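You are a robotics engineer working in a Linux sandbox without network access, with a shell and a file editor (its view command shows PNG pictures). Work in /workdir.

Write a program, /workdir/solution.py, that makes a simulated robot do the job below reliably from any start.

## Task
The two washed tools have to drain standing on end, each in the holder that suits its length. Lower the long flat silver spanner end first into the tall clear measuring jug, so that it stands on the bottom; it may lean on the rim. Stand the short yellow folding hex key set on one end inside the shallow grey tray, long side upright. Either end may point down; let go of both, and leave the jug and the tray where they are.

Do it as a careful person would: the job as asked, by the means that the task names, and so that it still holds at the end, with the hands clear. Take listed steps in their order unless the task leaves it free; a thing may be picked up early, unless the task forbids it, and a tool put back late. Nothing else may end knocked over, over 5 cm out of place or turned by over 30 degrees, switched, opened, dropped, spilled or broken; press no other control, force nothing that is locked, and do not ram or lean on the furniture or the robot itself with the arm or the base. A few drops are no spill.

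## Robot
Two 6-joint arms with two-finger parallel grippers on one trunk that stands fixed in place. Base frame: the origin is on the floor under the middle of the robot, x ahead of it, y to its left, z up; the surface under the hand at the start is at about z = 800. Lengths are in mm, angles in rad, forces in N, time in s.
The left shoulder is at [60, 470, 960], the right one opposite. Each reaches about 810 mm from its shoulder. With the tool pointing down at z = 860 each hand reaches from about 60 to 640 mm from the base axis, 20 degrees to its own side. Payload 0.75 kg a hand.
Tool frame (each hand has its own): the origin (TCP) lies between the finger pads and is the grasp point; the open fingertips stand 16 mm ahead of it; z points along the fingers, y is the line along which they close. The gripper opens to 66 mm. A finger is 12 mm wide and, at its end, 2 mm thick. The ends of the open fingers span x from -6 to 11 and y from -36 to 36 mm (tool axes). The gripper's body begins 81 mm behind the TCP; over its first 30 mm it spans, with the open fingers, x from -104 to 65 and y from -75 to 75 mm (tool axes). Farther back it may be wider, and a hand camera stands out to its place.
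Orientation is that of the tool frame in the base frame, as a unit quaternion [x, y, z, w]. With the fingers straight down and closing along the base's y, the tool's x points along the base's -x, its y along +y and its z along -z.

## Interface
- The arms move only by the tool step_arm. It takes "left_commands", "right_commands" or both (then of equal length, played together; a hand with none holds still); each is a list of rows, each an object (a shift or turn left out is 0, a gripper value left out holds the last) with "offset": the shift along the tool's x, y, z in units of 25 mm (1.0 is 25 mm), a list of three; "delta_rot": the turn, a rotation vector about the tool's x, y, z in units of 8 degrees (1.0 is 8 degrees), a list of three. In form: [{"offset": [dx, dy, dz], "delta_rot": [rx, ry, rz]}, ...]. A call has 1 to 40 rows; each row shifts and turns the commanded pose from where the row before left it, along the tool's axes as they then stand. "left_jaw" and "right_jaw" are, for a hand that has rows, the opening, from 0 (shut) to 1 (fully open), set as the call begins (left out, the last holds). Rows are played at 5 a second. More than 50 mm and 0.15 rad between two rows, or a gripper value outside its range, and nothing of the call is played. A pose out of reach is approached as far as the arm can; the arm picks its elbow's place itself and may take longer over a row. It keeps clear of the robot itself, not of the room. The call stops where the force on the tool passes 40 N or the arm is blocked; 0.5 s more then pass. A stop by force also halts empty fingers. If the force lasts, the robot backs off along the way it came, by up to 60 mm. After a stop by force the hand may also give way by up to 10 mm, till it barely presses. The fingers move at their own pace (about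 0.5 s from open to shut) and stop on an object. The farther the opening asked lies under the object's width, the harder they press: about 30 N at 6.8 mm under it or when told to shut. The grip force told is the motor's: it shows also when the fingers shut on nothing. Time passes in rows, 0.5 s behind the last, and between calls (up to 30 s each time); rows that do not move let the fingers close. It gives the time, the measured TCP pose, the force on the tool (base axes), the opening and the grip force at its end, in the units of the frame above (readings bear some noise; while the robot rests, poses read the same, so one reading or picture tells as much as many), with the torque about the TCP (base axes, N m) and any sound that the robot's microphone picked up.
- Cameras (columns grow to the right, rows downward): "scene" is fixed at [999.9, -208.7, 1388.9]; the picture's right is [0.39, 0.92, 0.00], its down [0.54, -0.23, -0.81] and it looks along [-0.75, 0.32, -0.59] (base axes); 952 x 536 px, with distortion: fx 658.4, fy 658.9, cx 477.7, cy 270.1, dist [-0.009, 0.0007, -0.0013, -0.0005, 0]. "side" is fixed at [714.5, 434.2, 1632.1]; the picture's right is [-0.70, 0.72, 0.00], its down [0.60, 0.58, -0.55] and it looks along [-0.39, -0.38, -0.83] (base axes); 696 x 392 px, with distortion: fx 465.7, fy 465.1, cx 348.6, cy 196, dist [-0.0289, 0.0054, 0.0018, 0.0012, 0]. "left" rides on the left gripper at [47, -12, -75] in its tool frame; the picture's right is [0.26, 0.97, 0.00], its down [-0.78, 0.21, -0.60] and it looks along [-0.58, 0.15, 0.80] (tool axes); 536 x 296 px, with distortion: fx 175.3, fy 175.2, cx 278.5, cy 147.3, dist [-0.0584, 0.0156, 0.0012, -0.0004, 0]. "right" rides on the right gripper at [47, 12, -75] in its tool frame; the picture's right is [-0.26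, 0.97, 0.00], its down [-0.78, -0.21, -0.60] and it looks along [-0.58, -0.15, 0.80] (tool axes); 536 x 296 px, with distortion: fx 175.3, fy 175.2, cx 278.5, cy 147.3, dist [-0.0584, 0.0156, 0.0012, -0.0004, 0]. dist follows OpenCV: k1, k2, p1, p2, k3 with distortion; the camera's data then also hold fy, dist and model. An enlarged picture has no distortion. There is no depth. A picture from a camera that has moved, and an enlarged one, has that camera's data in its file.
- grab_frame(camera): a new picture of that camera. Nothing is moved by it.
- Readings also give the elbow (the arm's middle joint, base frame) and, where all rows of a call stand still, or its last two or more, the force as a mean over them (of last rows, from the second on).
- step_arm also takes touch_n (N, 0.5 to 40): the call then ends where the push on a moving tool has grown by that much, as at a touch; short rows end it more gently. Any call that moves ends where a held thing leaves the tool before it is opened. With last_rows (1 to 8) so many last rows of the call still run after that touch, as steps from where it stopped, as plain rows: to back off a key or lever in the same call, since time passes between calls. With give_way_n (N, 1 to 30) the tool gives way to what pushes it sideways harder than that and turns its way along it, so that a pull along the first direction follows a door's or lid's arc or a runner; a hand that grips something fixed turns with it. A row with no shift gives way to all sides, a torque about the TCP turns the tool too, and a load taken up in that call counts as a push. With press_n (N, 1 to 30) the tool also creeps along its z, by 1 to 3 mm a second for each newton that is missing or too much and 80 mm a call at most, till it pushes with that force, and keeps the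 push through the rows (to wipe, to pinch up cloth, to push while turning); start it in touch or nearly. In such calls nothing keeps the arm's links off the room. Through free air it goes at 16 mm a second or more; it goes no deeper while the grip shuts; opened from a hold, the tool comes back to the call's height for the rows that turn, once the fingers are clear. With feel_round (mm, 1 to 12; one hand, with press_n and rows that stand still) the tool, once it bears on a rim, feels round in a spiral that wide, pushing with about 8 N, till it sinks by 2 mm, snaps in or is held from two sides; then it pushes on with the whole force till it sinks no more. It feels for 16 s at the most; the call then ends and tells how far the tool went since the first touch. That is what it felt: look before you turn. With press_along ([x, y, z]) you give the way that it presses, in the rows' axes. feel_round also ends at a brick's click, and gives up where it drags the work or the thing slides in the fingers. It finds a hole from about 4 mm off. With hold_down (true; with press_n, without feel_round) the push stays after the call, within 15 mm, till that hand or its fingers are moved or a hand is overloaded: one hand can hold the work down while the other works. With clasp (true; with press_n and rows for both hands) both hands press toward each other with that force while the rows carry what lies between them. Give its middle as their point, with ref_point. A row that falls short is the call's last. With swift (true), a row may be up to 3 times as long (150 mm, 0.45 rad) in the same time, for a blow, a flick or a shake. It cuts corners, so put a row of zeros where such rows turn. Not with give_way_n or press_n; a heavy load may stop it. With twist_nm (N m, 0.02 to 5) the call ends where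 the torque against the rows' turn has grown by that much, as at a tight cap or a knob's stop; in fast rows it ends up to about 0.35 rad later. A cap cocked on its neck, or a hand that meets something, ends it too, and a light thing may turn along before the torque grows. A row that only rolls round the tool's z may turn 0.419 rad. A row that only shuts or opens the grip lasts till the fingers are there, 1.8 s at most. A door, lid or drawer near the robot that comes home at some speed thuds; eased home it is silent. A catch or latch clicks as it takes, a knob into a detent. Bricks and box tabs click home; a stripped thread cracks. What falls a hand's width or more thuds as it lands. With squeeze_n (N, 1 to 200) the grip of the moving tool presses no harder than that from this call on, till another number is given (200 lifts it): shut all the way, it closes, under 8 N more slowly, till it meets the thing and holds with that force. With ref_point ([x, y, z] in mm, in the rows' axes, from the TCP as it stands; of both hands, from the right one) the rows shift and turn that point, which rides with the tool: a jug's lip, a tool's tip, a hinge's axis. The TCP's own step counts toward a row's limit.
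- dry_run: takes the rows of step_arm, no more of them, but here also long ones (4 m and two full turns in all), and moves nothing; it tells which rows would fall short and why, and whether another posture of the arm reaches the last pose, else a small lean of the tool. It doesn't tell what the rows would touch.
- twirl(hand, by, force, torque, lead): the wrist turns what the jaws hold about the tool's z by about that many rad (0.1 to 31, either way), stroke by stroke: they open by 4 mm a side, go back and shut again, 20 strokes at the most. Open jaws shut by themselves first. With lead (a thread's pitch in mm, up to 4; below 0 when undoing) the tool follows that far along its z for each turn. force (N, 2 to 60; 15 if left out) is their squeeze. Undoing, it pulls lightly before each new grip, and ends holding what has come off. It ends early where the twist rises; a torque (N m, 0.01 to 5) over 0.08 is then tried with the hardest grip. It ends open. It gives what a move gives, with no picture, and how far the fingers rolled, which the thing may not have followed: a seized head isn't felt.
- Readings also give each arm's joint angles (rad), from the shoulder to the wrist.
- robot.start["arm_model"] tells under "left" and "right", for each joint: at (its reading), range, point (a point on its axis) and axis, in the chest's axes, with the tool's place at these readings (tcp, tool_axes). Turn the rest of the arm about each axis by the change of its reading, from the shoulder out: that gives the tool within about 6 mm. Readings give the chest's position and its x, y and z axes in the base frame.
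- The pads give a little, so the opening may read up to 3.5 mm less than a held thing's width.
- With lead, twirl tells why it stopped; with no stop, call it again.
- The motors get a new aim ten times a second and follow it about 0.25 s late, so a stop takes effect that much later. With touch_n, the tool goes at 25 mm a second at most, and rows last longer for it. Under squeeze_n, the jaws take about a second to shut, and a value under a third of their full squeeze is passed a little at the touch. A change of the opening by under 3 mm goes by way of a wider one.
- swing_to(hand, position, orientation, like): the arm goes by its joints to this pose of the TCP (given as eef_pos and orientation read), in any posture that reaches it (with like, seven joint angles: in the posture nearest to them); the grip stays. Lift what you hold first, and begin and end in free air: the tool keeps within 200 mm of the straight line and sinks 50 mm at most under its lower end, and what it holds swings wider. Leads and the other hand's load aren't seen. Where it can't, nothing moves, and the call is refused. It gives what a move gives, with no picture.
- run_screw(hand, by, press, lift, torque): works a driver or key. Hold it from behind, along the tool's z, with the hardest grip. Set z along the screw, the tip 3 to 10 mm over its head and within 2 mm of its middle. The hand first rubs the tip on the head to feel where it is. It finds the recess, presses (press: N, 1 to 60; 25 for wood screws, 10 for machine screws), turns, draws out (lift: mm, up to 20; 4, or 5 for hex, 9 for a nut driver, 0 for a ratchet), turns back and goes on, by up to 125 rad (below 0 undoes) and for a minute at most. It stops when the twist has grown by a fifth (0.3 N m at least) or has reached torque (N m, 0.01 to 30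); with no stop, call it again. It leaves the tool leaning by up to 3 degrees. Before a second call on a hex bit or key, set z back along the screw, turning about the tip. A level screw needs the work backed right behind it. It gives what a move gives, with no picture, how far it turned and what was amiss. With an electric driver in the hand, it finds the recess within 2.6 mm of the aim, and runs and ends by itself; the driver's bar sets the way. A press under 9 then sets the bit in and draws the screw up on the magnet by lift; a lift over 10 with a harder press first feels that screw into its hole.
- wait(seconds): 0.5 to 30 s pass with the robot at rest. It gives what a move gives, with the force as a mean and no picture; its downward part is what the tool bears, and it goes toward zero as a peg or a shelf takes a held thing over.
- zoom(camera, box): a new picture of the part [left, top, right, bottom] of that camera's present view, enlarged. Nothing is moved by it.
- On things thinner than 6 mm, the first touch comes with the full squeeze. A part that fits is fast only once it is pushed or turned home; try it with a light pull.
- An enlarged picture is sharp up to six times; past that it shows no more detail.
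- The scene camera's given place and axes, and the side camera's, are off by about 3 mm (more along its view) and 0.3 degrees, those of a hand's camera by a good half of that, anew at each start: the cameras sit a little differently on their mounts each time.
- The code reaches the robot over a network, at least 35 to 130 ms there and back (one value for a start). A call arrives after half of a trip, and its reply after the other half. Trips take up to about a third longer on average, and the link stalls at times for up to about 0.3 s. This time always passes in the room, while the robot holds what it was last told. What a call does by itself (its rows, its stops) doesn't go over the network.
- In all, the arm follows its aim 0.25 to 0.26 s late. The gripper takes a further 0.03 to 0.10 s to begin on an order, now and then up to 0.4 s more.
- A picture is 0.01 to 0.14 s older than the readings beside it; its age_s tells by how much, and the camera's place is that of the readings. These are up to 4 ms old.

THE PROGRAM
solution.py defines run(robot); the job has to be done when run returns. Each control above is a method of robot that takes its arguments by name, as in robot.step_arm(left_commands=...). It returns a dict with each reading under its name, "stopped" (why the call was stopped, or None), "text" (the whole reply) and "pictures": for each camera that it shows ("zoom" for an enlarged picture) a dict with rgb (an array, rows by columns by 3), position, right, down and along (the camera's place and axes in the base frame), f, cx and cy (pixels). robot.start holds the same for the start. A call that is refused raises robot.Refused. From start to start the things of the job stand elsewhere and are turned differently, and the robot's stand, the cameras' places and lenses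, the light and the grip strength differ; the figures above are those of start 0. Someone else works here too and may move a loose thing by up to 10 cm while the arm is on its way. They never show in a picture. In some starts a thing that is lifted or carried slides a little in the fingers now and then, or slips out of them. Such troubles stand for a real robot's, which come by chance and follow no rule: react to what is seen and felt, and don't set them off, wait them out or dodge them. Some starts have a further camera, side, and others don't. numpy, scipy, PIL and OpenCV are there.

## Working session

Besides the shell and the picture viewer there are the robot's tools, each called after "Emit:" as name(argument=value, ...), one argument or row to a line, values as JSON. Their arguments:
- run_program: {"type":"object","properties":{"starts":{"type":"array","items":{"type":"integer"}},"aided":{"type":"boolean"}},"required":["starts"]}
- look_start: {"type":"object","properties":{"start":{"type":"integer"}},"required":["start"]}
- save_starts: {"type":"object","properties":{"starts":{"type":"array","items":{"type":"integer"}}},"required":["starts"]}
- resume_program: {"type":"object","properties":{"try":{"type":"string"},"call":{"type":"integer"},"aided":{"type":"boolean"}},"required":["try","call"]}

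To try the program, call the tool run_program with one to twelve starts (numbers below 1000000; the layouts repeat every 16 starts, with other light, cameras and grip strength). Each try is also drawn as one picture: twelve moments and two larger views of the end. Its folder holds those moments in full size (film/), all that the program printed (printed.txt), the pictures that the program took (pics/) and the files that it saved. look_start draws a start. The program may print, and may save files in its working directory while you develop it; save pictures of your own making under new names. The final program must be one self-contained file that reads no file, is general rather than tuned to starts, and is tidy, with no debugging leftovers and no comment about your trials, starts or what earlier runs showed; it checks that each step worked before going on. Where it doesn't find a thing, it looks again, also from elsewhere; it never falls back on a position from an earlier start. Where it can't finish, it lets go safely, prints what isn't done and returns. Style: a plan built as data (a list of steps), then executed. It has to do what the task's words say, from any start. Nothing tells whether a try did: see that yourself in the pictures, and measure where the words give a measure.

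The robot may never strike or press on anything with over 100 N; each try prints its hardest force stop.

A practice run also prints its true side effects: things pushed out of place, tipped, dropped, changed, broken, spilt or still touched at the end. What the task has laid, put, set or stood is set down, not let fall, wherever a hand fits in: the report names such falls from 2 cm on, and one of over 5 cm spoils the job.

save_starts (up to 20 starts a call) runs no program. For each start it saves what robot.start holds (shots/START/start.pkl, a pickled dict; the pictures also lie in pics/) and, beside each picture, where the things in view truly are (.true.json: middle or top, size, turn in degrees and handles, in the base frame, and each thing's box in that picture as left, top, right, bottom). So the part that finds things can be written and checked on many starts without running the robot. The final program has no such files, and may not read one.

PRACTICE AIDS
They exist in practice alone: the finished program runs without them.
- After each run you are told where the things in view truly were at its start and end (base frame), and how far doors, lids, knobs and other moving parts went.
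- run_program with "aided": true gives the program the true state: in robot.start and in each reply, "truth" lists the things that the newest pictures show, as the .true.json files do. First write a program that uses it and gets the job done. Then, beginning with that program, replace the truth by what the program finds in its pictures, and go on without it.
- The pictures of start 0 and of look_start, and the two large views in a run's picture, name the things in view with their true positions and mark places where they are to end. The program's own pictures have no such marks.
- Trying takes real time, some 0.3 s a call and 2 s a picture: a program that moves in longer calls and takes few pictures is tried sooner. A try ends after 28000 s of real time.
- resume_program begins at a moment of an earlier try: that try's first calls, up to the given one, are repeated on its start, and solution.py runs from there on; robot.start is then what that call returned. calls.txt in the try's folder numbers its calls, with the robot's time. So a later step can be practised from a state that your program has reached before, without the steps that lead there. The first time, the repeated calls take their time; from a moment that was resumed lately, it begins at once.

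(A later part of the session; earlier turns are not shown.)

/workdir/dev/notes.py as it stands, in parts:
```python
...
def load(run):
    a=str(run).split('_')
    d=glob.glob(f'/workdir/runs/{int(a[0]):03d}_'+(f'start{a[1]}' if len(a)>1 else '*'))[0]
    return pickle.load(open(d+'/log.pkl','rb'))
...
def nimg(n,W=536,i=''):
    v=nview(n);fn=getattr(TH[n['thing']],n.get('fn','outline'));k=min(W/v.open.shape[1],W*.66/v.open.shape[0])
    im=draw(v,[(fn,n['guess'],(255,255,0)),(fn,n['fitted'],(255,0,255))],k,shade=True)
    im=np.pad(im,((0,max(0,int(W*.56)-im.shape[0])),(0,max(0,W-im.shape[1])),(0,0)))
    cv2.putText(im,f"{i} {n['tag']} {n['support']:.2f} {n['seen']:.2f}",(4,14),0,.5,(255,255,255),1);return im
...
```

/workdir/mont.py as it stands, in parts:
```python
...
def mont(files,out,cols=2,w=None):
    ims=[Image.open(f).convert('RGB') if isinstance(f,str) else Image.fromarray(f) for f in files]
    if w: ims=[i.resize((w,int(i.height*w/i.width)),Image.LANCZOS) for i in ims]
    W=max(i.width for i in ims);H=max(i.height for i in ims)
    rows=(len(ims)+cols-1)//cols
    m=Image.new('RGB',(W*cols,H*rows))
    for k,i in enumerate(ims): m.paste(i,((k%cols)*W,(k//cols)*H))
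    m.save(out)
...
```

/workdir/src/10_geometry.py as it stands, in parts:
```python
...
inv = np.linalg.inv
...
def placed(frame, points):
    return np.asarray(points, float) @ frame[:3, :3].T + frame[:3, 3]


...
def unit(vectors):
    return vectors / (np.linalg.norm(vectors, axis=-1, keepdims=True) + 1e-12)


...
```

Emit:
run_program(
  starts=[107,96,97,100,102,104,105,106,108,110],
  aided=true,
)

```text
start 107: the program ran to its end; ended at 143 s after 83 calls; force stops 0; side effects: none; picture: runs/023_start107/film.png
truly, at the start (base frame, mm): spanner middle [513.0, -274.0, 805.0], turned 74.0 degrees; jug top [451.0, -27.0, 804.0], turned 4.0 degrees; hex key set middle [543.0, 246.0, 814.0], turned 44.0 degrees; clip tray top [374.0, 147.0, 804.0], turned -112.0 degrees; measuring jug middle [466.0, -26.0, 872.0], turned 4.0 degrees; hose clips tray middle [374.0, 147.0, 822.0], turned -112.0 degrees; test front clamp lever middle [645.0, 0.0, 851.0], turned to 42.0 degrees (shut 0.0, open 42.0); test front clamp arm middle [687.0, 0.0, 845.0], turned to 80.0 degrees (shut 0.0, open 80.0); loose bypass pump outlet elbow middle [603.0, 271.0, 851.0], turned to 0.0 degrees (shut 0.0, open -90.0)
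truly, at the end (base frame, mm): spanner middle [468.0, -21.0, 899.0], turned -160.0 degrees; jug top [449.0, -28.0, 804.0], turned 4.0 degrees; hex key set middle [374.0, 141.0, 856.0], turned 38.0 degrees; clip tray top [374.0, 147.0, 804.0], turned -112.0 degrees; hose clips tray middle [374.0, 147.0, 822.0], turned -112.0 degrees
truly, parts that move: test front clamp lever turns from 0 (shut) to 42 (open) degrees: 42 at the start, 42 to 42 on the way, 42 at the end; test front clamp arm turns from 0 (shut) to 80 (open) degrees: 80 at the start, 80 to 80 on the way, 80 at the end; loose bypass pump outlet elbow turns from 0 (shut) to -90 (open) degrees: 0 at the start, 0 to 0 on the way, 0 at the end; loose switch pump outlet elbow turns from 0 (shut) to -90 (open) degrees: 0 at the start, 0 to 0 on the way, 0 at the end; loose switch pump inlet elbow turns from 0 (shut) to -90 (open) degrees: 0 at the start, 0 to 0 on the way, 0 at the end; test rear clamp arm turns from 0 (shut) to 80 (open) degrees: 80 at the start, 80 to 80 on the way, 80 at the end; loose bypass pump inlet elbow turns from 0 (shut) to -90 (open) degrees: 0 at the start, 0 to 0 on the way, 0 at the end; test rear clamp lever turns from 0 (shut) to 42 (open) degrees: 42 at the start, 42 to 42 on the way, 42 at the end
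Done: stand the spanner in the jug.
Done: stand the hex key set in the tray.

start 96: the program ran to its end; ended at 409 s after 250 calls; force stops 0; side effects: none; picture: runs/023_start96/film.png
truly, at the start (base frame, mm): spanner middle [419.0, -162.0, 805.0], turned -169.0 degrees; jug top [458.0, 32.0, 804.0], turned 162.0 degrees; hex key set middle [470.0, 345.0, 814.0], turned 66.0 degrees; clip tray top [400.0, 196.0, 804.0], turned -87.0 degrees; measuring jug middle [444.0, 36.0, 872.0], turned 162.0 degrees; hose clips tray middle [400.0, 196.0, 822.0], turned -87.0 degrees; test front clamp lever middle [595.0, 100.0, 851.0], turned to 42.0 degrees (shut 0.0, open 42.0); test front clamp arm middle [637.0, 100.0, 845.0], turned to 80.0 degrees (shut 0.0, open 80.0); loose bypass pump outlet elbow middle [553.0, 371.0, 851.0], turned to 0.0 degrees (shut 0.0, open -90.0); pressure switch pump middle [614.0, -291.0, 847.0], turned -90.0 degrees; loose switch pump outlet elbow middle [553.0, -364.0, 851.0], turned to 0.0 degrees (shut 0.0, open -90.0); black pump lead middle [692.0, -197.0, 806.0]; red pump lead middle [689.0, -203.0, 806.0]; long brass hose barb middle [546.0, -393.0, 851.0], turned 90.0 degrees
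truly, at the end (base frame, mm): spanner middle [460.0, 51.0, 900.0], turned 99.0 degrees; jug top [459.0, 29.0, 804.0], turned 162.0 degrees; hex key set middle [423.0, 194.0, 856.0], turned 167.0 degrees; clip tray top [400.0, 196.0, 804.0], turned -87.0 degrees; hose clips tray middle [400.0, 196.0, 822.0], turned -87.0 degrees
truly, parts that move: test front clamp lever turns from 0 (shut) to 42 (open) degrees: 42 at the start, 42 to 42 on the way, 42 at the end; test front clamp arm turns from 0 (shut) to 80 (open) degrees: 80 at the start, 80 to 80 on the way, 80 at the end; loose bypass pump outlet elbow turns from 0 (shut) to -90 (open) degrees: 0 at the start, 0 to 0 on the way, 0 at the end; loose switch pump outlet elbow turns from 0 (shut) to -90 (open) degrees: 0 at the start, 0 to 0 on the way, 0 at the end; loose switch pump inlet elbow turns from 0 (shut) to -90 (open) degrees: 0 at the start, 0 to 0 on the way, 0 at the end; test rear clamp arm turns from 0 (shut) to 80 (open) degrees: 80 at the start, 80 to 80 on the way, 80 at the end; test rear clamp lever turns from 0 (shut) to 42 (open) degrees: 42 at the start, 42 to 42 on the way, 42 at the end; loose bypass pump inlet elbow turns from 0 (shut) to -90 (open) degrees: 0 at the start, 0 to 0 on the way, 0 at the end
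call 49 spanner, check standing: the spanner is not seen standing in the jug
call 79 spanner, survey: the spanner was not found
call 92 spanner, check standing: the spanner is not seen standing in the jug
call 122 spanner, survey: the spanner was not found
call 135 spanner, check standing: the spanner is not seen standing in the jug
call 165 spanner, survey: the spanner was not found
call 178 spanner, check standing: the spanner is not seen standing in the jug
call 208 spanner, survey: the spanner was not found
NOT done: stand the spanner in the jug.
Done: stand the hex key set in the tray.

start 97: the program ran to its end; ended at 207 s after 117 calls; force stops 0; side effects: none; picture: runs/023_start97/film.png
truly, at the start (base frame, mm): spanner middle [416.0, -227.0, 805.0], turned -2.0 degrees; jug top [396.0, -20.0, 804.0], turned -177.0 degrees; hex key set middle [356.0, 390.0, 814.0], turned -62.0 degrees; clip tray top [315.0, 220.0, 804.0], turned 172.0 degrees; measuring jug middle [381.0, -21.0, 872.0], turned -177.0 degrees; hose clips tray middle [315.0, 220.0, 822.0], turned 172.0 degrees; loose bypass pump outlet elbow middle [553.0, 321.0, 851.0], turned to 0.0 degrees (shut 0.0, open -90.0); test front clamp lever middle [595.0, 50.0, 851.0], turned to 42.0 degrees (shut 0.0, open 42.0); bypass pump middle [615.0, 405.0, 847.0], turned -90.0 degrees; test front clamp arm middle [637.0, 50.0, 845.0], turned to 80.0 degrees (shut 0.0, open 80.0); loose bypass pump inlet elbow middle [677.0, 321.0, 851.0], turned to 0.0 degrees (shut 0.0, open -90.0)
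truly, at the end (base frame, mm): spanner middle [401.0, -5.0, 898.0], turned -104.0 degrees; jug top [394.0, -24.0, 804.0], turned -177.0 degrees; hex key set middle [320.0, 218.0, 856.0], turned 165.0 degrees; clip tray top [315.0, 220.0, 804.0], turned 172.0 degrees; hose clips tray middle [315.0, 220.0, 822.0], turned 172.0 degrees
truly, parts that move: loose bypass pump outlet elbow turns from 0 (shut) to -90 (open) degrees: 0 at the start, 0 to 0 on the way, 0 at the end; test front clamp lever turns from 0 (shut) to 42 (open) degrees: 42 at the start, 42 to 42 on the way, 42 at the end; test front clamp arm turns from 0 (shut) to 80 (open) degrees: 80 at the start, 80 to 80 on the way, 80 at the end; loose bypass pump inlet elbow turns from 0 (shut) to -90 (open) degrees: 0 at the start, 0 to 0 on the way, 0 at the end; loose switch pump outlet elbow turns from 0 (shut) to -90 (open) degrees: 0 at the start, 0 to 0 on the way, 0 at the end; loose switch pump inlet elbow turns from 0 (shut) to -90 (open) degrees: 0 at the start, 0 to 0 on the way, 0 at the end; test rear clamp arm turns from 0 (shut) to 80 (open) degrees: 80 at the start, 80 to 80 on the way, 80 at the end; test rear clamp lever turns from 0 (shut) to 42 (open) degrees: 42 at the start, 42 to 42 on the way, 42 at the end
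call 19 spanner, lift tool: the spanner has left the fingers
call 38 spanner, lift tool: the spanner has left the fingers
Done: stand the spanner in the jug.
Done: stand the hex key set in the tray.

start 100: the program ran to its end; ended at 150 s after 87 calls; force stops 0; side effects: none; picture: runs/023_start100/film.png
truly, at the start (base frame, mm): spanner middle [374.0, -237.0, 805.0], turned -21.0 degrees; jug top [547.0, -64.0, 804.0], turned 152.0 degrees; hex key set middle [358.0, 322.0, 814.0], turned 51.0 degrees; clip tray top [475.0, 143.0, 804.0], turned 85.0 degrees; measuring jug middle [534.0, -57.0, 872.0], turned 152.0 degrees; hose clips tray middle [475.0, 143.0, 822.0], turned 85.0 degrees; loose bypass pump outlet elbow middle [553.0, 321.0, 851.0], turned to 0.0 degrees (shut 0.0, open -90.0); test front clamp lever middle [595.0, 50.0, 851.0], turned to 42.0 degrees (shut 0.0, open 42.0); pressure switch pump middle [614.0, -341.0, 847.0], turned -90.0 degrees; loose switch pump outlet elbow middle [553.0, -414.0, 851.0], turned to 0.0 degrees (shut 0.0, open -90.0); test front clamp arm middle [637.0, 50.0, 845.0], turned to 80.0 degrees (shut 0.0, open 80.0); long brass hose barb middle [546.0, -443.0, 851.0], turned 90.0 degrees; red pump lead middle [689.0, -253.0, 806.0]; black pump lead middle [692.0, -247.0, 806.0]
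truly, at the end (base frame, mm): spanner middle [564.0, -53.0, 899.0], turned -158.0 degrees; jug top [546.0, -64.0, 804.0], turned 151.0 degrees; hex key set middle [478.0, 154.0, 856.0], turned 79.0 degrees; clip tray top [475.0, 143.0, 804.0], turned 85.0 degrees
truly, parts that move: loose bypass pump outlet elbow turns from 0 (shut) to -90 (open) degrees: 0 at the start, 0 to 0 on the way, 0 at the end; test front clamp lever turns from 0 (shut) to 42 (open) degrees: 42 at the start, 42 to 42 on the way, 42 at the end; loose switch pump outlet elbow turns from 0 (shut) to -90 (open) degrees: 0 at the start, 0 to 0 on the way, 0 at the end; test front clamp arm turns from 0 (shut) to 80 (open) degrees: 80 at the start, 80 to 80 on the way, 80 at the end; loose switch pump inlet elbow turns from 0 (shut) to -90 (open) degrees: 0 at the start, 0 to 0 on the way, 0 at the end; test rear clamp arm turns from 0 (shut) to 80 (open) degrees: 80 at the start, 80 to 80 on the way, 80 at the end; test rear clamp lever turns from 0 (shut) to 42 (open) degrees: 42 at the start, 42 to 42 on the way, 42 at the end; vacuum gauge needle turns from -122 (shut) to 122 (open) degrees: -120 at the start, -120 to -120 on the way, -120 at the end
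Done: stand the spanner in the jug.
Done: stand the hex key set in the tray.

start 102: the program ran to its end; ended at 619 s after 308 calls; force stops 0; side effects: none; picture: runs/023_start102/film.png
truly, at the start (base frame, mm): spanner middle [494.0, -114.0, 805.0], turned 2.0 degrees; jug top [415.0, 43.0, 804.0], turned 156.0 degrees; hex key set middle [288.0, 297.0, 814.0], turned 78.0 degrees; clip tray top [553.0, 249.0, 804.0], turned -146.0 degrees; measuring jug middle [402.0, 49.0, 872.0], turned 156.0 degrees; loose bypass pump outlet elbow middle [553.0, 371.0, 851.0], turned to 0.0 degrees (shut 0.0, open -90.0); hose clips tray middle [553.0, 249.0, 822.0], turned -146.0 degrees; test front clamp lever middle [595.0, 100.0, 851.0], turned to 42.0 degrees (shut 0.0, open 42.0); test front clamp arm middle [637.0, 100.0, 845.0], turned to 80.0 degrees (shut 0.0, open 80.0); bypass pump middle [615.0, 455.0, 847.0], turned -90.0 degrees; loose bypass pump inlet elbow middle [677.0, 371.0, 851.0], turned to 0.0 degrees (shut 0.0, open -90.0); pressure switch pump middle [614.0, -291.0, 847.0], turned -90.0 degrees; loose switch pump outlet elbow middle [553.0, -364.0, 851.0], turned to 0.0 degrees (shut 0.0, open -90.0); black pump lead middle [692.0, -197.0, 806.0]; red pump lead middle [689.0, -203.0, 806.0]; long brass hose barb middle [546.0, -393.0, 851.0], turned 90.0 degrees
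truly, at the end (base frame, mm): spanner middle [433.0, 50.0, 898.0], turned -152.0 degrees; jug top [414.0, 43.0, 804.0], turned 156.0 degrees; hex key set middle [540.0, 263.0, 843.0], turned 36.0 degrees; clip tray top [545.0, 246.0, 804.0], turned -144.0 degrees
truly, parts that move: loose bypass pump outlet elbow turns from 0 (shut) to -90 (open) degrees: 0 at the start, 0 to 0 on the way, 0 at the end; test front clamp lever turns from 0 (shut) to 42 (open) degrees: 42 at the start, 42 to 42 on the way, 42 at the end; test front clamp arm turns from 0 (shut) to 80 (open) degrees: 80 at the start, 80 to 80 on the way, 80 at the end; loose bypass pump inlet elbow turns from 0 (shut) to -90 (open) degrees: 0 at the start, 0 to 0 on the way, 0 at the end; loose switch pump outlet elbow turns from 0 (shut) to -90 (open) degrees: 0 at the start, 0 to 0 on the way, 0 at the end; loose switch pump inlet elbow turns from 0 (shut) to -90 (open) degrees: 0 at the start, 0 to 0 on the way, 0 at the end; test rear clamp arm turns from 0 (shut) to 80 (open) degrees: 80 at the start, 80 to 80 on the way, 80 at the end; test rear clamp lever turns from 0 (shut) to 42 (open) degrees: 42 at the start, 42 to 42 on the way, 42 at the end
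call 64 hex key set, carry to holder: stopped in row 31 (left hand): the held thing left the tool; the commanded pose is now the measured one
call 96 hex key set, reach for tool: the hand's camera does not show the hex key set
call 127 hex key set, reach for tool: the hand's camera does not show the hex key set
call 158 hex key set, reach for tool: the hand's camera does not show the hex key set
call 189 hex key set, reach for tool: the hand's camera does not show the hex key set
call 227 hex key set, reach for tool: the hex key set seems to have been moved
call 265 hex key set, reach for tool: the hand's camera does not show the hex key set
call 303 hex key set, reach for tool: the hand's camera does not show the hex key set
Done: stand the spanner in the jug.
NOT done: stand the hex key set in the tray.

start 104: the program ran to its end; ended at 245 s after 135 calls; force stops 0; side effects: none; picture: runs/023_start104/film.png
truly, at the start (base frame, mm): spanner middle [403.0, -245.0, 805.0], turned 125.0 degrees; jug top [456.0, -7.0, 804.0], turned -11.0 degrees; hex key set middle [377.0, 261.0, 814.0], turned -164.0 degrees; clip tray top [380.0, 150.0, 804.0], turned -90.0 degrees; measuring jug middle [470.0, -10.0, 872.0], turned -11.0 degrees; hose clips tray middle [380.0, 150.0, 822.0], turned -90.0 degrees; loose bypass pump outlet elbow middle [503.0, 321.0, 851.0], turned to 0.0 degrees (shut 0.0, open -90.0); test front clamp lever middle [545.0, 50.0, 851.0], turned to 42.0 degrees (shut 0.0, open 42.0); test front clamp arm middle [587.0, 50.0, 845.0], turned to 80.0 degrees (shut 0.0, open 80.0); loose bypass pump inlet elbow middle [627.0, 321.0, 851.0], turned to 0.0 degrees (shut 0.0, open -90.0); bypass pump middle [565.0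, 405.0, 847.0], turned -90.0 degrees; pressure switch pump middle [564.0, -341.0, 847.0], turned -90.0 degrees
truly, at the end (base frame, mm): spanner middle [459.0, 11.0, 900.0], turned 82.0 degrees; jug top [456.0, -10.0, 804.0], turned -11.0 degrees; hex key set middle [404.0, 144.0, 856.0], turned 153.0 degrees; clip tray top [380.0, 150.0, 804.0], turned -90.0 degrees; hose clips tray middle [380.0, 150.0, 822.0], turned -90.0 degrees
truly, parts that move: loose bypass pump outlet elbow turns from 0 (shut) to -90 (open) degrees: 0 at the start, 0 to 0 on the way, 0 at the end; test front clamp lever turns from 0 (shut) to 42 (open) degrees: 42 at the start, 42 to 42 on the way, 42 at the end; test front clamp arm turns from 0 (shut) to 80 (open) degrees: 80 at the start, 80 to 80 on the way, 80 at the end; loose bypass pump inlet elbow turns from 0 (shut) to -90 (open) degrees: 0 at the start, 0 to 0 on the way, 0 at the end; loose switch pump outlet elbow turns from 0 (shut) to -90 (open) degrees: 0 at the start, 0 to 0 on the way, 0 at the end; loose switch pump inlet elbow turns from 0 (shut) to -90 (open) degrees: 0 at the start, 0 to 0 on the way, 0 at the end; test rear clamp arm turns from 0 (shut) to 80 (open) degrees: 80 at the start, 80 to 80 on the way, 80 at the end; test rear clamp lever turns from 0 (shut) to 42 (open) degrees: 42 at the start, 42 to 42 on the way, 42 at the end
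call 54 hex key set, choose hold: there is too little room to take the hex key set straight to the tray
call 93 hex key set, lift tool: stopped in row 7 (left hand): the held thing left the tool; the commanded pose is now the measured one
Done: stand the spanner in the jug.
Done: stand the hex key set in the tray.

start 105: the program ran to its end; ended at 135 s after 77 calls; force stops 0; side effects: none; picture: runs/023_start105/film.png
truly, at the start (base frame, mm): spanner middle [376.0, -183.0, 805.0], turned 60.0 degrees; jug top [316.0, 9.0, 804.0], turned 2.0 degrees; hex key set middle [287.0, 370.0, 814.0], turned 73.0 degrees; clip tray top [494.0, 228.0, 804.0], turned 87.0 degrees; measuring jug middle [331.0, 9.0, 872.0], turned 2.0 degrees; test front clamp lever middle [545.0, 100.0, 851.0], turned to 42.0 degrees (shut 0.0, open 42.0); test front clamp arm middle [587.0, 100.0, 845.0], turned to 80.0 degrees (shut 0.0, open 80.0); hose clips tray middle [494.0, 228.0, 822.0], turned 87.0 degrees; loose bypass pump outlet elbow middle [503.0, 371.0, 851.0], turned to 0.0 degrees (shut 0.0, open -90.0); pressure switch pump middle [564.0, -291.0, 847.0], turned -90.0 degrees; black pump lead middle [642.0, -197.0, 806.0]; red pump lead middle [639.0, -203.0, 806.0]; loose switch pump outlet elbow middle [503.0, -364.0, 851.0], turned to 0.0 degrees (shut 0.0, open -90.0); loose bypass pump inlet elbow middle [627.0, 371.0, 851.0], turned to 0.0 degrees (shut 0.0, open -90.0); bypass pump middle [565.0, 455.0, 847.0], turned -90.0 degrees; test rear clamp arm middle [733.0, 100.0, 845.0], turned to 80.0 degrees (shut 0.0, open 80.0)
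truly, at the end (base frame, mm): spanner middle [315.0, 30.0, 898.0], turned -82.0 degrees; jug top [316.0, 9.0, 804.0], turned 2.0 degrees; hex key set middle [494.0, 222.0, 856.0], turned 111.0 degrees; clip tray top [494.0, 228.0, 804.0], turned 87.0 degrees; measuring jug middle [330.0, 10.0, 872.0], turned 2.0 degrees
truly, parts that move: test front clamp lever turns from 0 (shut) to 42 (open) degrees: 42 at the start, 42 to 42 on the way, 42 at the end; test front clamp arm turns from 0 (shut) to 80 (open) degrees: 80 at the start, 80 to 80 on the way, 80 at the end; loose bypass pump outlet elbow turns from 0 (shut) to -90 (open) degrees: 0 at the start, 0 to 0 on the way, 0 at the end; loose switch pump outlet elbow turns from 0 (shut) to -90 (open) degrees: 0 at the start, 0 to 0 on the way, 0 at the end; loose bypass pump inlet elbow turns from 0 (shut) to -90 (open) degrees: 0 at the start, 0 to 0 on the way, 0 at the end; test rear clamp arm turns from 0 (shut) to 80 (open) degrees: 80 at the start, 80 to 80 on the way, 80 at the end; loose switch pump inlet elbow turns from 0 (shut) to -90 (open) degrees: 0 at the start, 0 to 0 on the way, 0 at the end; test rear clamp lever turns from 0 (shut) to 42 (open) degrees: 42 at the start, 42 to 42 on the way, 42 at the end
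Done: stand the spanner in the jug.
Done: stand the hex key set in the tray.

start 106: the program ran to its end; ended at 154 s after 88 calls; force stops 0; side effects: none; picture: runs/023_start106/film.png
truly, at the start (base frame, mm): spanner middle [392.0, -195.0, 805.0], turned -10.0 degrees; jug top [561.0, -51.0, 804.0], turned 77.0 degrees; hex key set middle [464.0, 355.0, 814.0], turned 6.0 degrees; clip tray top [589.0, 161.0, 804.0], turned 126.0 degrees; measuring jug middle [564.0, -37.0, 872.0], turned 77.0 degrees; test front clamp lever middle [645.0, 50.0, 851.0], turned to 42.0 degrees (shut 0.0, open 42.0); hose clips tray middle [589.0, 161.0, 822.0], turned 126.0 degrees; test front clamp arm middle [687.0, 50.0, 845.0], turned to 80.0 degrees (shut 0.0, open 80.0); loose bypass pump outlet elbow middle [603.0, 321.0, 851.0], turned to 0.0 degrees (shut 0.0, open -90.0); pressure switch pump middle [664.0, -341.0, 847.0], turned -90.0 degrees
truly, at the end (base frame, mm): spanner middle [575.0, -38.0, 900.0], turned 42.0 degrees; jug top [559.0, -52.0, 804.0], turned 77.0 degrees; hex key set middle [600.0, 162.0, 856.0], turned 141.0 degrees; clip tray top [589.0, 161.0, 804.0], turned 126.0 degrees
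truly, parts that move: test front clamp lever turns from 0 (shut) to 42 (open) degrees: 42 at the start, 42 to 42 on the way, 42 at the end; test front clamp arm turns from 0 (shut) to 80 (open) degrees: 80 at the start, 80 to 80 on the way, 80 at the end; loose bypass pump outlet elbow turns from 0 (shut) to -90 (open) degrees: 0 at the start, 0 to 0 on the way, 0 at the end; loose switch pump outlet elbow turns from 0 (shut) to -90 (open) degrees: 0 at the start, 0 to 0 on the way, 0 at the end; loose switch pump inlet elbow turns from 0 (shut) to -90 (open) degrees: 0 at the start, 0 to 0 on the way, 0 at the end; test rear clamp arm turns from 0 (shut) to 80 (open) degrees: 80 at the start, 80 to 80 on the way, 80 at the end; test rear clamp lever turns from 0 (shut) to 42 (open) degrees: 42 at the start, 42 to 42 on the way, 42 at the end; vacuum gauge needle turns from -122 (shut) to 122 (open) degrees: -120 at the start, -120 to -120 on the way, -120 at the end
call 46 hex key set, reach for tool: the hex key set seems to have been moved
Done: stand the spanner in the jug.
Done: stand the hex key set in the tray.

start 108: the program ran to its end; ended at 165 s after 96 calls; force stops 0; side effects: none; picture: runs/023_start108/film.png
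truly, at the start (base frame, mm): spanner middle [440.0, -234.0, 805.0], turned -5.0 degrees; jug top [419.0, -55.0, 804.0], turned -16.0 degrees; hex key set middle [418.0, 375.0, 814.0], turned 113.0 degrees; clip tray top [485.0, 139.0, 804.0], turned -34.0 degrees; measuring jug middle [433.0, -59.0, 872.0], turned -16.0 degrees; loose bypass pump outlet elbow middle [503.0, 271.0, 851.0], turned to 0.0 degrees (shut 0.0, open -90.0); hose clips tray middle [485.0, 139.0, 822.0], turned -34.0 degrees; bypass pump middle [565.0, 355.0, 847.0], turned -90.0 degrees; test front clamp lever middle [545.0, 0.0, 851.0], turned to 42.0 degrees (shut 0.0, open 42.0); loose bypass pump inlet elbow middle [627.0, 271.0, 851.0], turned to 0.0 degrees (shut 0.0, open -90.0); test front clamp arm middle [587.0, 0.0, 845.0], turned to 80.0 degrees (shut 0.0, open 80.0); loose bypass pump connector middle [673.0, 308.0, 807.0], turned -86.0 degrees; red pump lead middle [639.0, 432.0, 806.0]; black pump lead middle [642.0, 438.0, 806.0]; pressure switch pump middle [564.0, -391.0, 847.0], turned -90.0 degrees; bay five pump connector middle [440.0, 599.0, 807.0], turned -13.0 degrees
truly, at the end (base frame, mm): spanner middle [419.0, -36.0, 899.0], turned -91.0 degrees; jug top [419.0, -57.0, 804.0], turned -16.0 degrees; hex key set middle [489.0, 142.0, 856.0], turned 26.0 degrees; clip tray top [485.0, 139.0, 804.0], turned -34.0 degrees
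truly, parts that move: loose bypass pump outlet elbow turns from 0 (shut) to -90 (open) degrees: 0 at the start, 0 to 0 on the way, 0 at the end; test front clamp lever turns from 0 (shut) to 42 (open) degrees: 42 at the start, 42 to 42 on the way, 42 at the end; loose bypass pump inlet elbow turns from 0 (shut) to -90 (open) degrees: 0 at the start, 0 to 0 on the way, 0 at the end; test front clamp arm turns from 0 (shut) to 80 (open) degrees: 80 at the start, 80 to 80 on the way, 80 at the end; loose switch pump outlet elbow turns from 0 (shut) to -90 (open) degrees: 0 at the start, 0 to 0 on the way, 0 at the end; loose switch pump inlet elbow turns from 0 (shut) to -90 (open) degrees: 0 at the start, 0 to 0 on the way, 0 at the end; test rear clamp arm turns from 0 (shut) to 80 (open) degrees: 80 at the start, 80 to 80 on the way, 80 at the end; test rear clamp lever turns from 0 (shut) to 42 (open) degrees: 42 at the start, 42 to 42 on the way, 42 at the end
call 54 hex key set, straddle tool: the hex key set seems to have been moved
Done: stand the spanner in the jug.
Done: stand the hex key set in the tray.

start 110: the program ran to its end; ended at 160 s after 93 calls; force stops 0; side effects: none; picture: runs/023_start110/film.png
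truly, at the start (base frame, mm): spanner middle [318.0, -200.0, 805.0], turned -126.0 degrees; jug top [519.0, -45.0, 804.0], turned 13.0 degrees; hex key set middle [492.0, 299.0, 814.0], turned 179.0 degrees; clip tray top [381.0, 144.0, 804.0], turned 96.0 degrees; measuring jug middle [533.0, -42.0, 872.0], turned 13.0 degrees; hose clips tray middle [381.0, 144.0, 822.0], turned 96.0 degrees; test front clamp lever middle [595.0, 50.0, 851.0], turned to 42.0 degrees (shut 0.0, open 42.0); test front clamp arm middle [637.0, 50.0, 845.0], turned to 80.0 degrees (shut 0.0, open 80.0); pressure switch pump middle [614.0, -341.0, 847.0], turned -90.0 degrees; loose switch pump outlet elbow middle [553.0, -414.0, 851.0], turned to 0.0 degrees (shut 0.0, open -90.0); black pump lead middle [692.0, -247.0, 806.0]; red pump lead middle [689.0, -253.0, 806.0]; loose bypass pump outlet elbow middle [553.0, 321.0, 851.0], turned to 0.0 degrees (shut 0.0, open -90.0); long brass hose barb middle [546.0, -443.0, 851.0], turned 90.0 degrees
truly, at the end (base frame, mm): spanner middle [535.0, -37.0, 900.0], turned 31.0 degrees; jug top [516.0, -47.0, 804.0], turned 12.0 degrees; hex key set middle [387.0, 146.0, 856.0], turned 32.0 degrees; clip tray top [381.0, 144.0, 804.0], turned 96.0 degrees; hose clips tray middle [381.0, 144.0, 822.0], turned 96.0 degrees
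truly, parts that move: test front clamp lever turns from 0 (shut) to 42 (open) degrees: 42 at the start, 42 to 42 on the way, 42 at the end; test front clamp arm turns from 0 (shut) to 80 (open) degrees: 80 at the start, 80 to 80 on the way, 80 at the end; loose switch pump outlet elbow turns from 0 (shut) to -90 (open) degrees: 0 at the start, 0 to 0 on the way, 0 at the end; loose bypass pump outlet elbow turns from 0 (shut) to -90 (open) degrees: 0 at the start, 0 to 0 on the way, -0 at the end; test rear clamp arm turns from 0 (shut) to 80 (open) degrees: 80 at the start, 80 to 80 on the way, 80 at the end; test rear clamp lever turns from 0 (shut) to 42 (open) degrees: 42 at the start, 42 to 42 on the way, 42 at the end; loose bypass pump inlet elbow turns from 0 (shut) to -90 (open) degrees: 0 at the start, 0 to 0 on the way, 0 at the end; loose switch pump inlet elbow turns from 0 (shut) to -90 (open) degrees: 0 at the start, 0 to 0 on the way, 0 at the end
call 12 spanner, straddle tool: the spanner seems to have been moved
Done: stand the spanner in the jug.
Done: stand the hex key set in the tray.
```

```bash
cd /workdir/dev; python3 ev.py 23_96 28 66; python3 ev.py 23_102 56 100
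```

```text
   28 #13 ri span 0.97/0.78 d[ 0  4 -2] r2
   28 #14 ri jug 0.64/0.21 d[ 4  2 -1] r0
29 t53 r 2r [461  54 984] F[2 3 4] g19.4 
   29 true span[461  59 954  93  76]
   30 #15 ri span 0.96/0.78 d[ 0  0 -1] r0
   30 #16 ri jug 0.44/0.27 d[1 0 0] r0
31 t55 r 5r press [462  53 968] F[3 3 4] g19.4 
   31 true span[462  58 939  93  76]
32 t56 r 5r press [462  53 955] F[2 1 4] g19.4 
   32 true span[463  58 924  93  76]
33 t58 r 5r press [463  54 944] F[0 0 6] g19.4 
   33 true span[464  58 914  92  76]
34 t60 r 5r press [463  55 944] F[4 4 8] g19.4 
   35 #17 ri span 0.97/0.77 d[-1 -1  1] r2
   35 #18 ri jug 0.53/0.32 d[-3 -3 -2] r0
== spa:let_go  right 
36 t61 r 1r [463  54 939] F[1 2 6] g35.6 
   36 true span[460  51 900  99  56] jug[459  29 804 162   0]
37 t63 r 9r [450  14 979] F[15 17 -1] g35.6 
38 t64 r 1r [450  13 979] F[14 16 -2] g65.5 
== spa:check_standing  right the spanner is not seen standing in the jug
39 t72 r 37r [  55 -220 1094] F[-2 13  6] g65.5 
   41 #19 sc jug 0.65/1.00 d[ 0 -3  0] r1
   41 #20 sc span 0.77/1.00 d[-1  1  0] r4
42 t79 l 15r [ 354  121 1070] F[-11  12  -8] g65.9 
   44 #21 le jug 0.73/1.00 d[  1 -13   8] r3
   44 #22 le span 0.79/1.00 d[ 1 -3  2] r9
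45 t86 l 15r [  65  213 1087] F[  1 -13   6] g65.9 
46 t90 l 18r [ 427  112 1075] F[-15  13  -9] g65.9 
   48 #23 le jug 0.76/0.93 d[  4 -11   6] r3
   48 #24 le span 0.69/1.00 d[ 2 -2  2] r16
49 t96 l 18r [  61  214 1081] F[  1 -12   6] g65.9 
== spa:lay_down  right 
== spa:back_off  right 
51 t99 r 1r [  55 -223 1095] F[0 4 0] g35.6 
52 t100 r 1r [  55 -223 1095] F[-1  4  1] g65.5 
== spa:survey  right the spanner was not found
   54 #25 sc span 0.29/1.00 d[0 3 0] r1
   55 #26 sc span 0.29/1.00 d[0 3 0] r1
   56 #27 sc span 0.33/1.00 d[0 0 0] r0
   57 #28 sc span 0.33/1.00 d[0 0 0] r0
   58 #29 sc jug 0.65/1.00 d[0 0 0] r1
59 t111 r 18r [ 421 -217 1049] F[-19 -13  -9] g65.5 
   61 #30 ri span 0.37/0.54 d[-6  4 -4] r4
   62 #31 ri span 0.36/0.54 d[-6  4 -3] r4
   63 #32 ri span 0.31/0.69 d[ 3 -2  6] r2
   64 #33 ri span 0.30/0.70 d[ 4 -2  6] r3
65 t119 r 18r [  62 -220 1085] F[ 2 12  8] g65.5 
66 t123 l 17r [ 380   55 1058] F[-18  23 -14] g65.9 
   56 #26 le hex  0.88/1.00 d[ 1 -2  0] r0
57 t106 l 6r [292 326 829] F[4 1 8] g59.9 
58 t107 l 2r [288 326 823] F[3 0 6] g59.9 
   59 #27 le hex  0.81/0.95 d[ 1 -3 -2] r0
== hex:grip_tool  left 
60 t110 l 1r [286 326 822] F[1 2 8] g35.9 
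61 t111 l 1r [286 326 822] F[2 3 7] g35.4 
== hex:lift_tool  left 
62 t113 l 7r [279 327 870] F[  0   0 -14] g35.4 
   62 true hex [277 298 846  79   0]
   63 #28 le hex  0.74/0.89 d[ -3   2 -15] r2
== hex:carry_to_holder  left stopped in row 31 (left hand): the held thing left the tool;
64 t124 l 31r [523 245 972] F[-1  1 -3] g0.0 stopped in row 31 (left hand): the held thing left
   64 true hex [540 263 843  36  90] clip[ 545  246  804 -144    0]
== hex:lay_down  left 
== hex:back_off  left 
66 t126 l 1r [524 244 973] F[-1  3 -2] g65.6 
67 t129 l 8r [ 474  239 1026] F[ 13 -11  -2] g65.6 
68 t129 l 1r [ 474  239 1026] F[11 -9 -3] g65.6 
== hex:survey  left 
69 t135 l 26r [  58  223 1086] F[ 1 -2 -9] g65.6 
   71 #29 sc hex  0.52/1.00 d[1 0 0] r0
   72 #30 sc hex  0.47/1.00 d[-1  6  0] r0
   73 #31 sc hex  0.46/1.00 d[0 3 0] r6
   74 #32 sc hex  0.46/1.00 d[ 1 12  0] r2
   75 #33 sc tray 0.89/1.00 d[1 0 0] r0
76 t144 r 18r [ 420 -217 1048] F[-18 -13 -10] g65.6 
   78 #34 ri hex  0.57/0.19 d[0 0 0] r1
   79 #35 ri hex  0.48/0.29 d[0 2 7] r2
   80 #36 ri hex  0.48/0.24 d[ 1  2 -1] r1
   81 #37 ri hex  0.36/0.26 d[  0  -5 -11] r1
82 t150 r 18r [  63 -216 1086] F[ 0 13  7] g65.6 
83 t154 l 17r [ 380   57 1065] F[-20  24 -14] g65.6 
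   85 #38 le hex  0.50/1.00 d[ 5  1 13] r1
   86 #39 le hex  0.40/1.00 d[ 2  3 -3] r1
   87 #40 le hex  0.40/1.00 d[-5  2  2] r4
   88 #41 le hex  0.40/1.00 d[-1  1  0] r1
89 t161 l 17r [  61  215 1085] F[  2 -13   8] g65.6 
90 t165 l 18r [ 421  270 1050] F[-19  10 -11] g65.6 
   92 #42 le hex  0.56/1.00 d[4 3 7] r2
   93 #43 le hex  0.63/1.00 d[8 2 3] r5
94 t171 l 18r [  62  216 1084] F[  0 -15   8] g65.6 
== hex:choose_hold [7.2] left 
== hex:reach_for_tool  left the hand's camera does not show the hex key set
95 t179 l 25r [491 238 878] F[ 3 -2  6] g65.6 
   96 #44 le hex  0.55/1.00 d[15  1 15] r4
== hex:lay_down  left 
== hex:back_off  left 
98 t182 l 1r [490 239 876] F[ 1 -1  6] g65.6 
99 t184 l 9r [467 231 935] F[  0   1 -10] g65.6 
100 t185 l 1r [467 231 936] F[  0   2 -10] g65.6 
```

View /workdir/runs/023_start102/film.png

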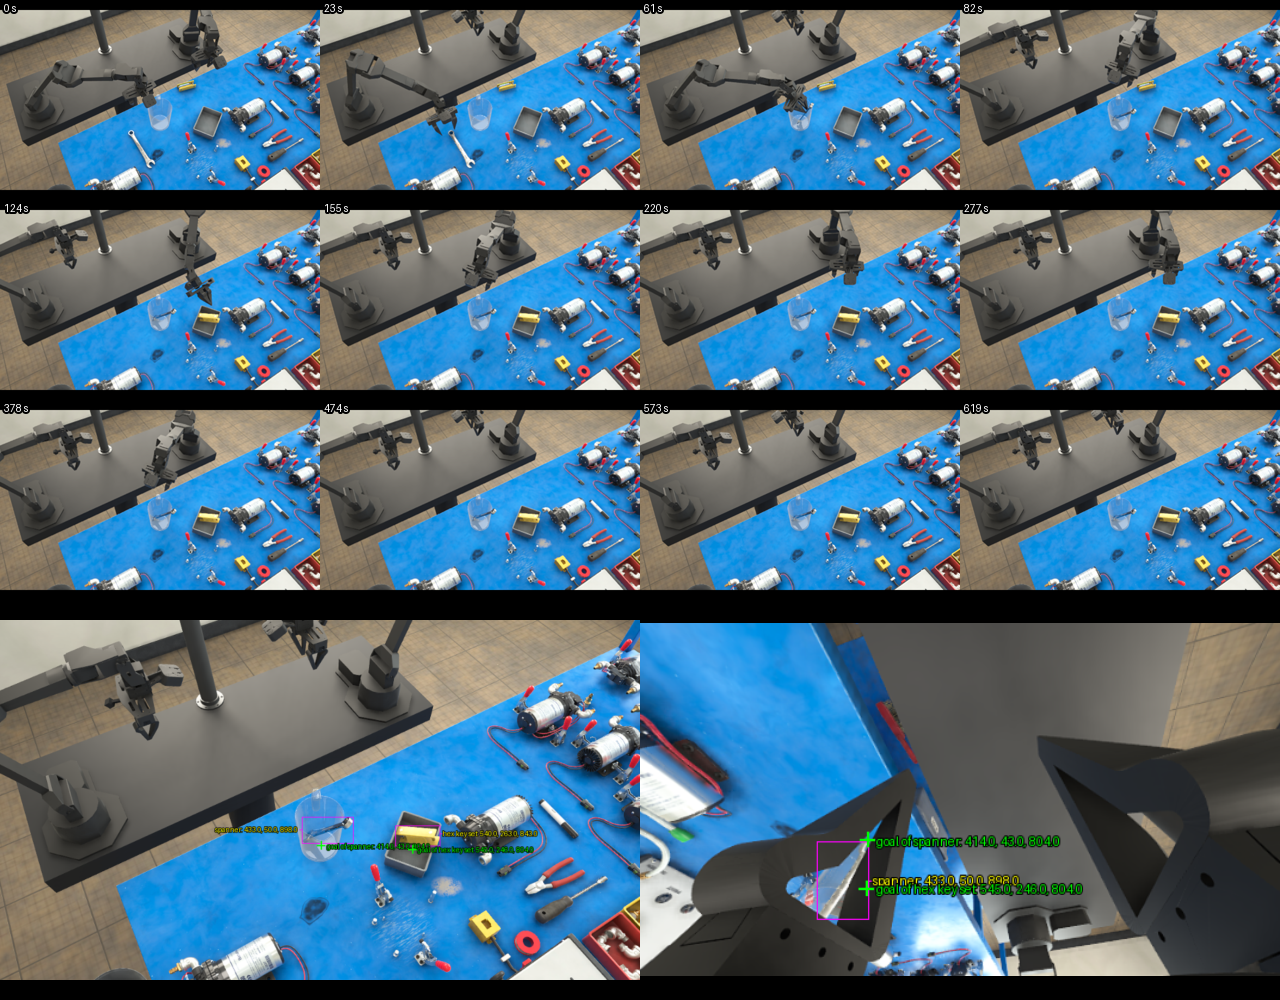

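```bash
cd /workdir/dev; python3 - <<'EOF'
from notes import *
A=load('23_96')['notes'];B=load('23_102')['notes']
mont([nimg(A[i],620,i) for i in (20,22,24)]+[nimg(B[i],620,i) for i in (27,28,29,38,43,44)],'/workdir/pics/a.png',3)
for i in (20,22,24):
    n=A[i];print(unit(placed(inv(n['fitted']),n['picture']['position'])),n['fitted'][:3,3],n['fitted'][:3,0],n['fitted'][:3,2])
EOF
```

```text
[-0.99  0.14 -0.04] [468.31  43.31 899.62] [-0.39 -0.41 -0.82] [-0.57 -0.59  0.57]
[-0.85 -0.53  0.03] [453.71  37.55 909.1 ] [-0.  -0.6 -0.8] [ 0.13 -0.79  0.59]
[0.94 0.35 0.05] [457.79  39.96 906.99] [-0.    0.57  0.82] [ 0.26 -0.79  0.55]
```

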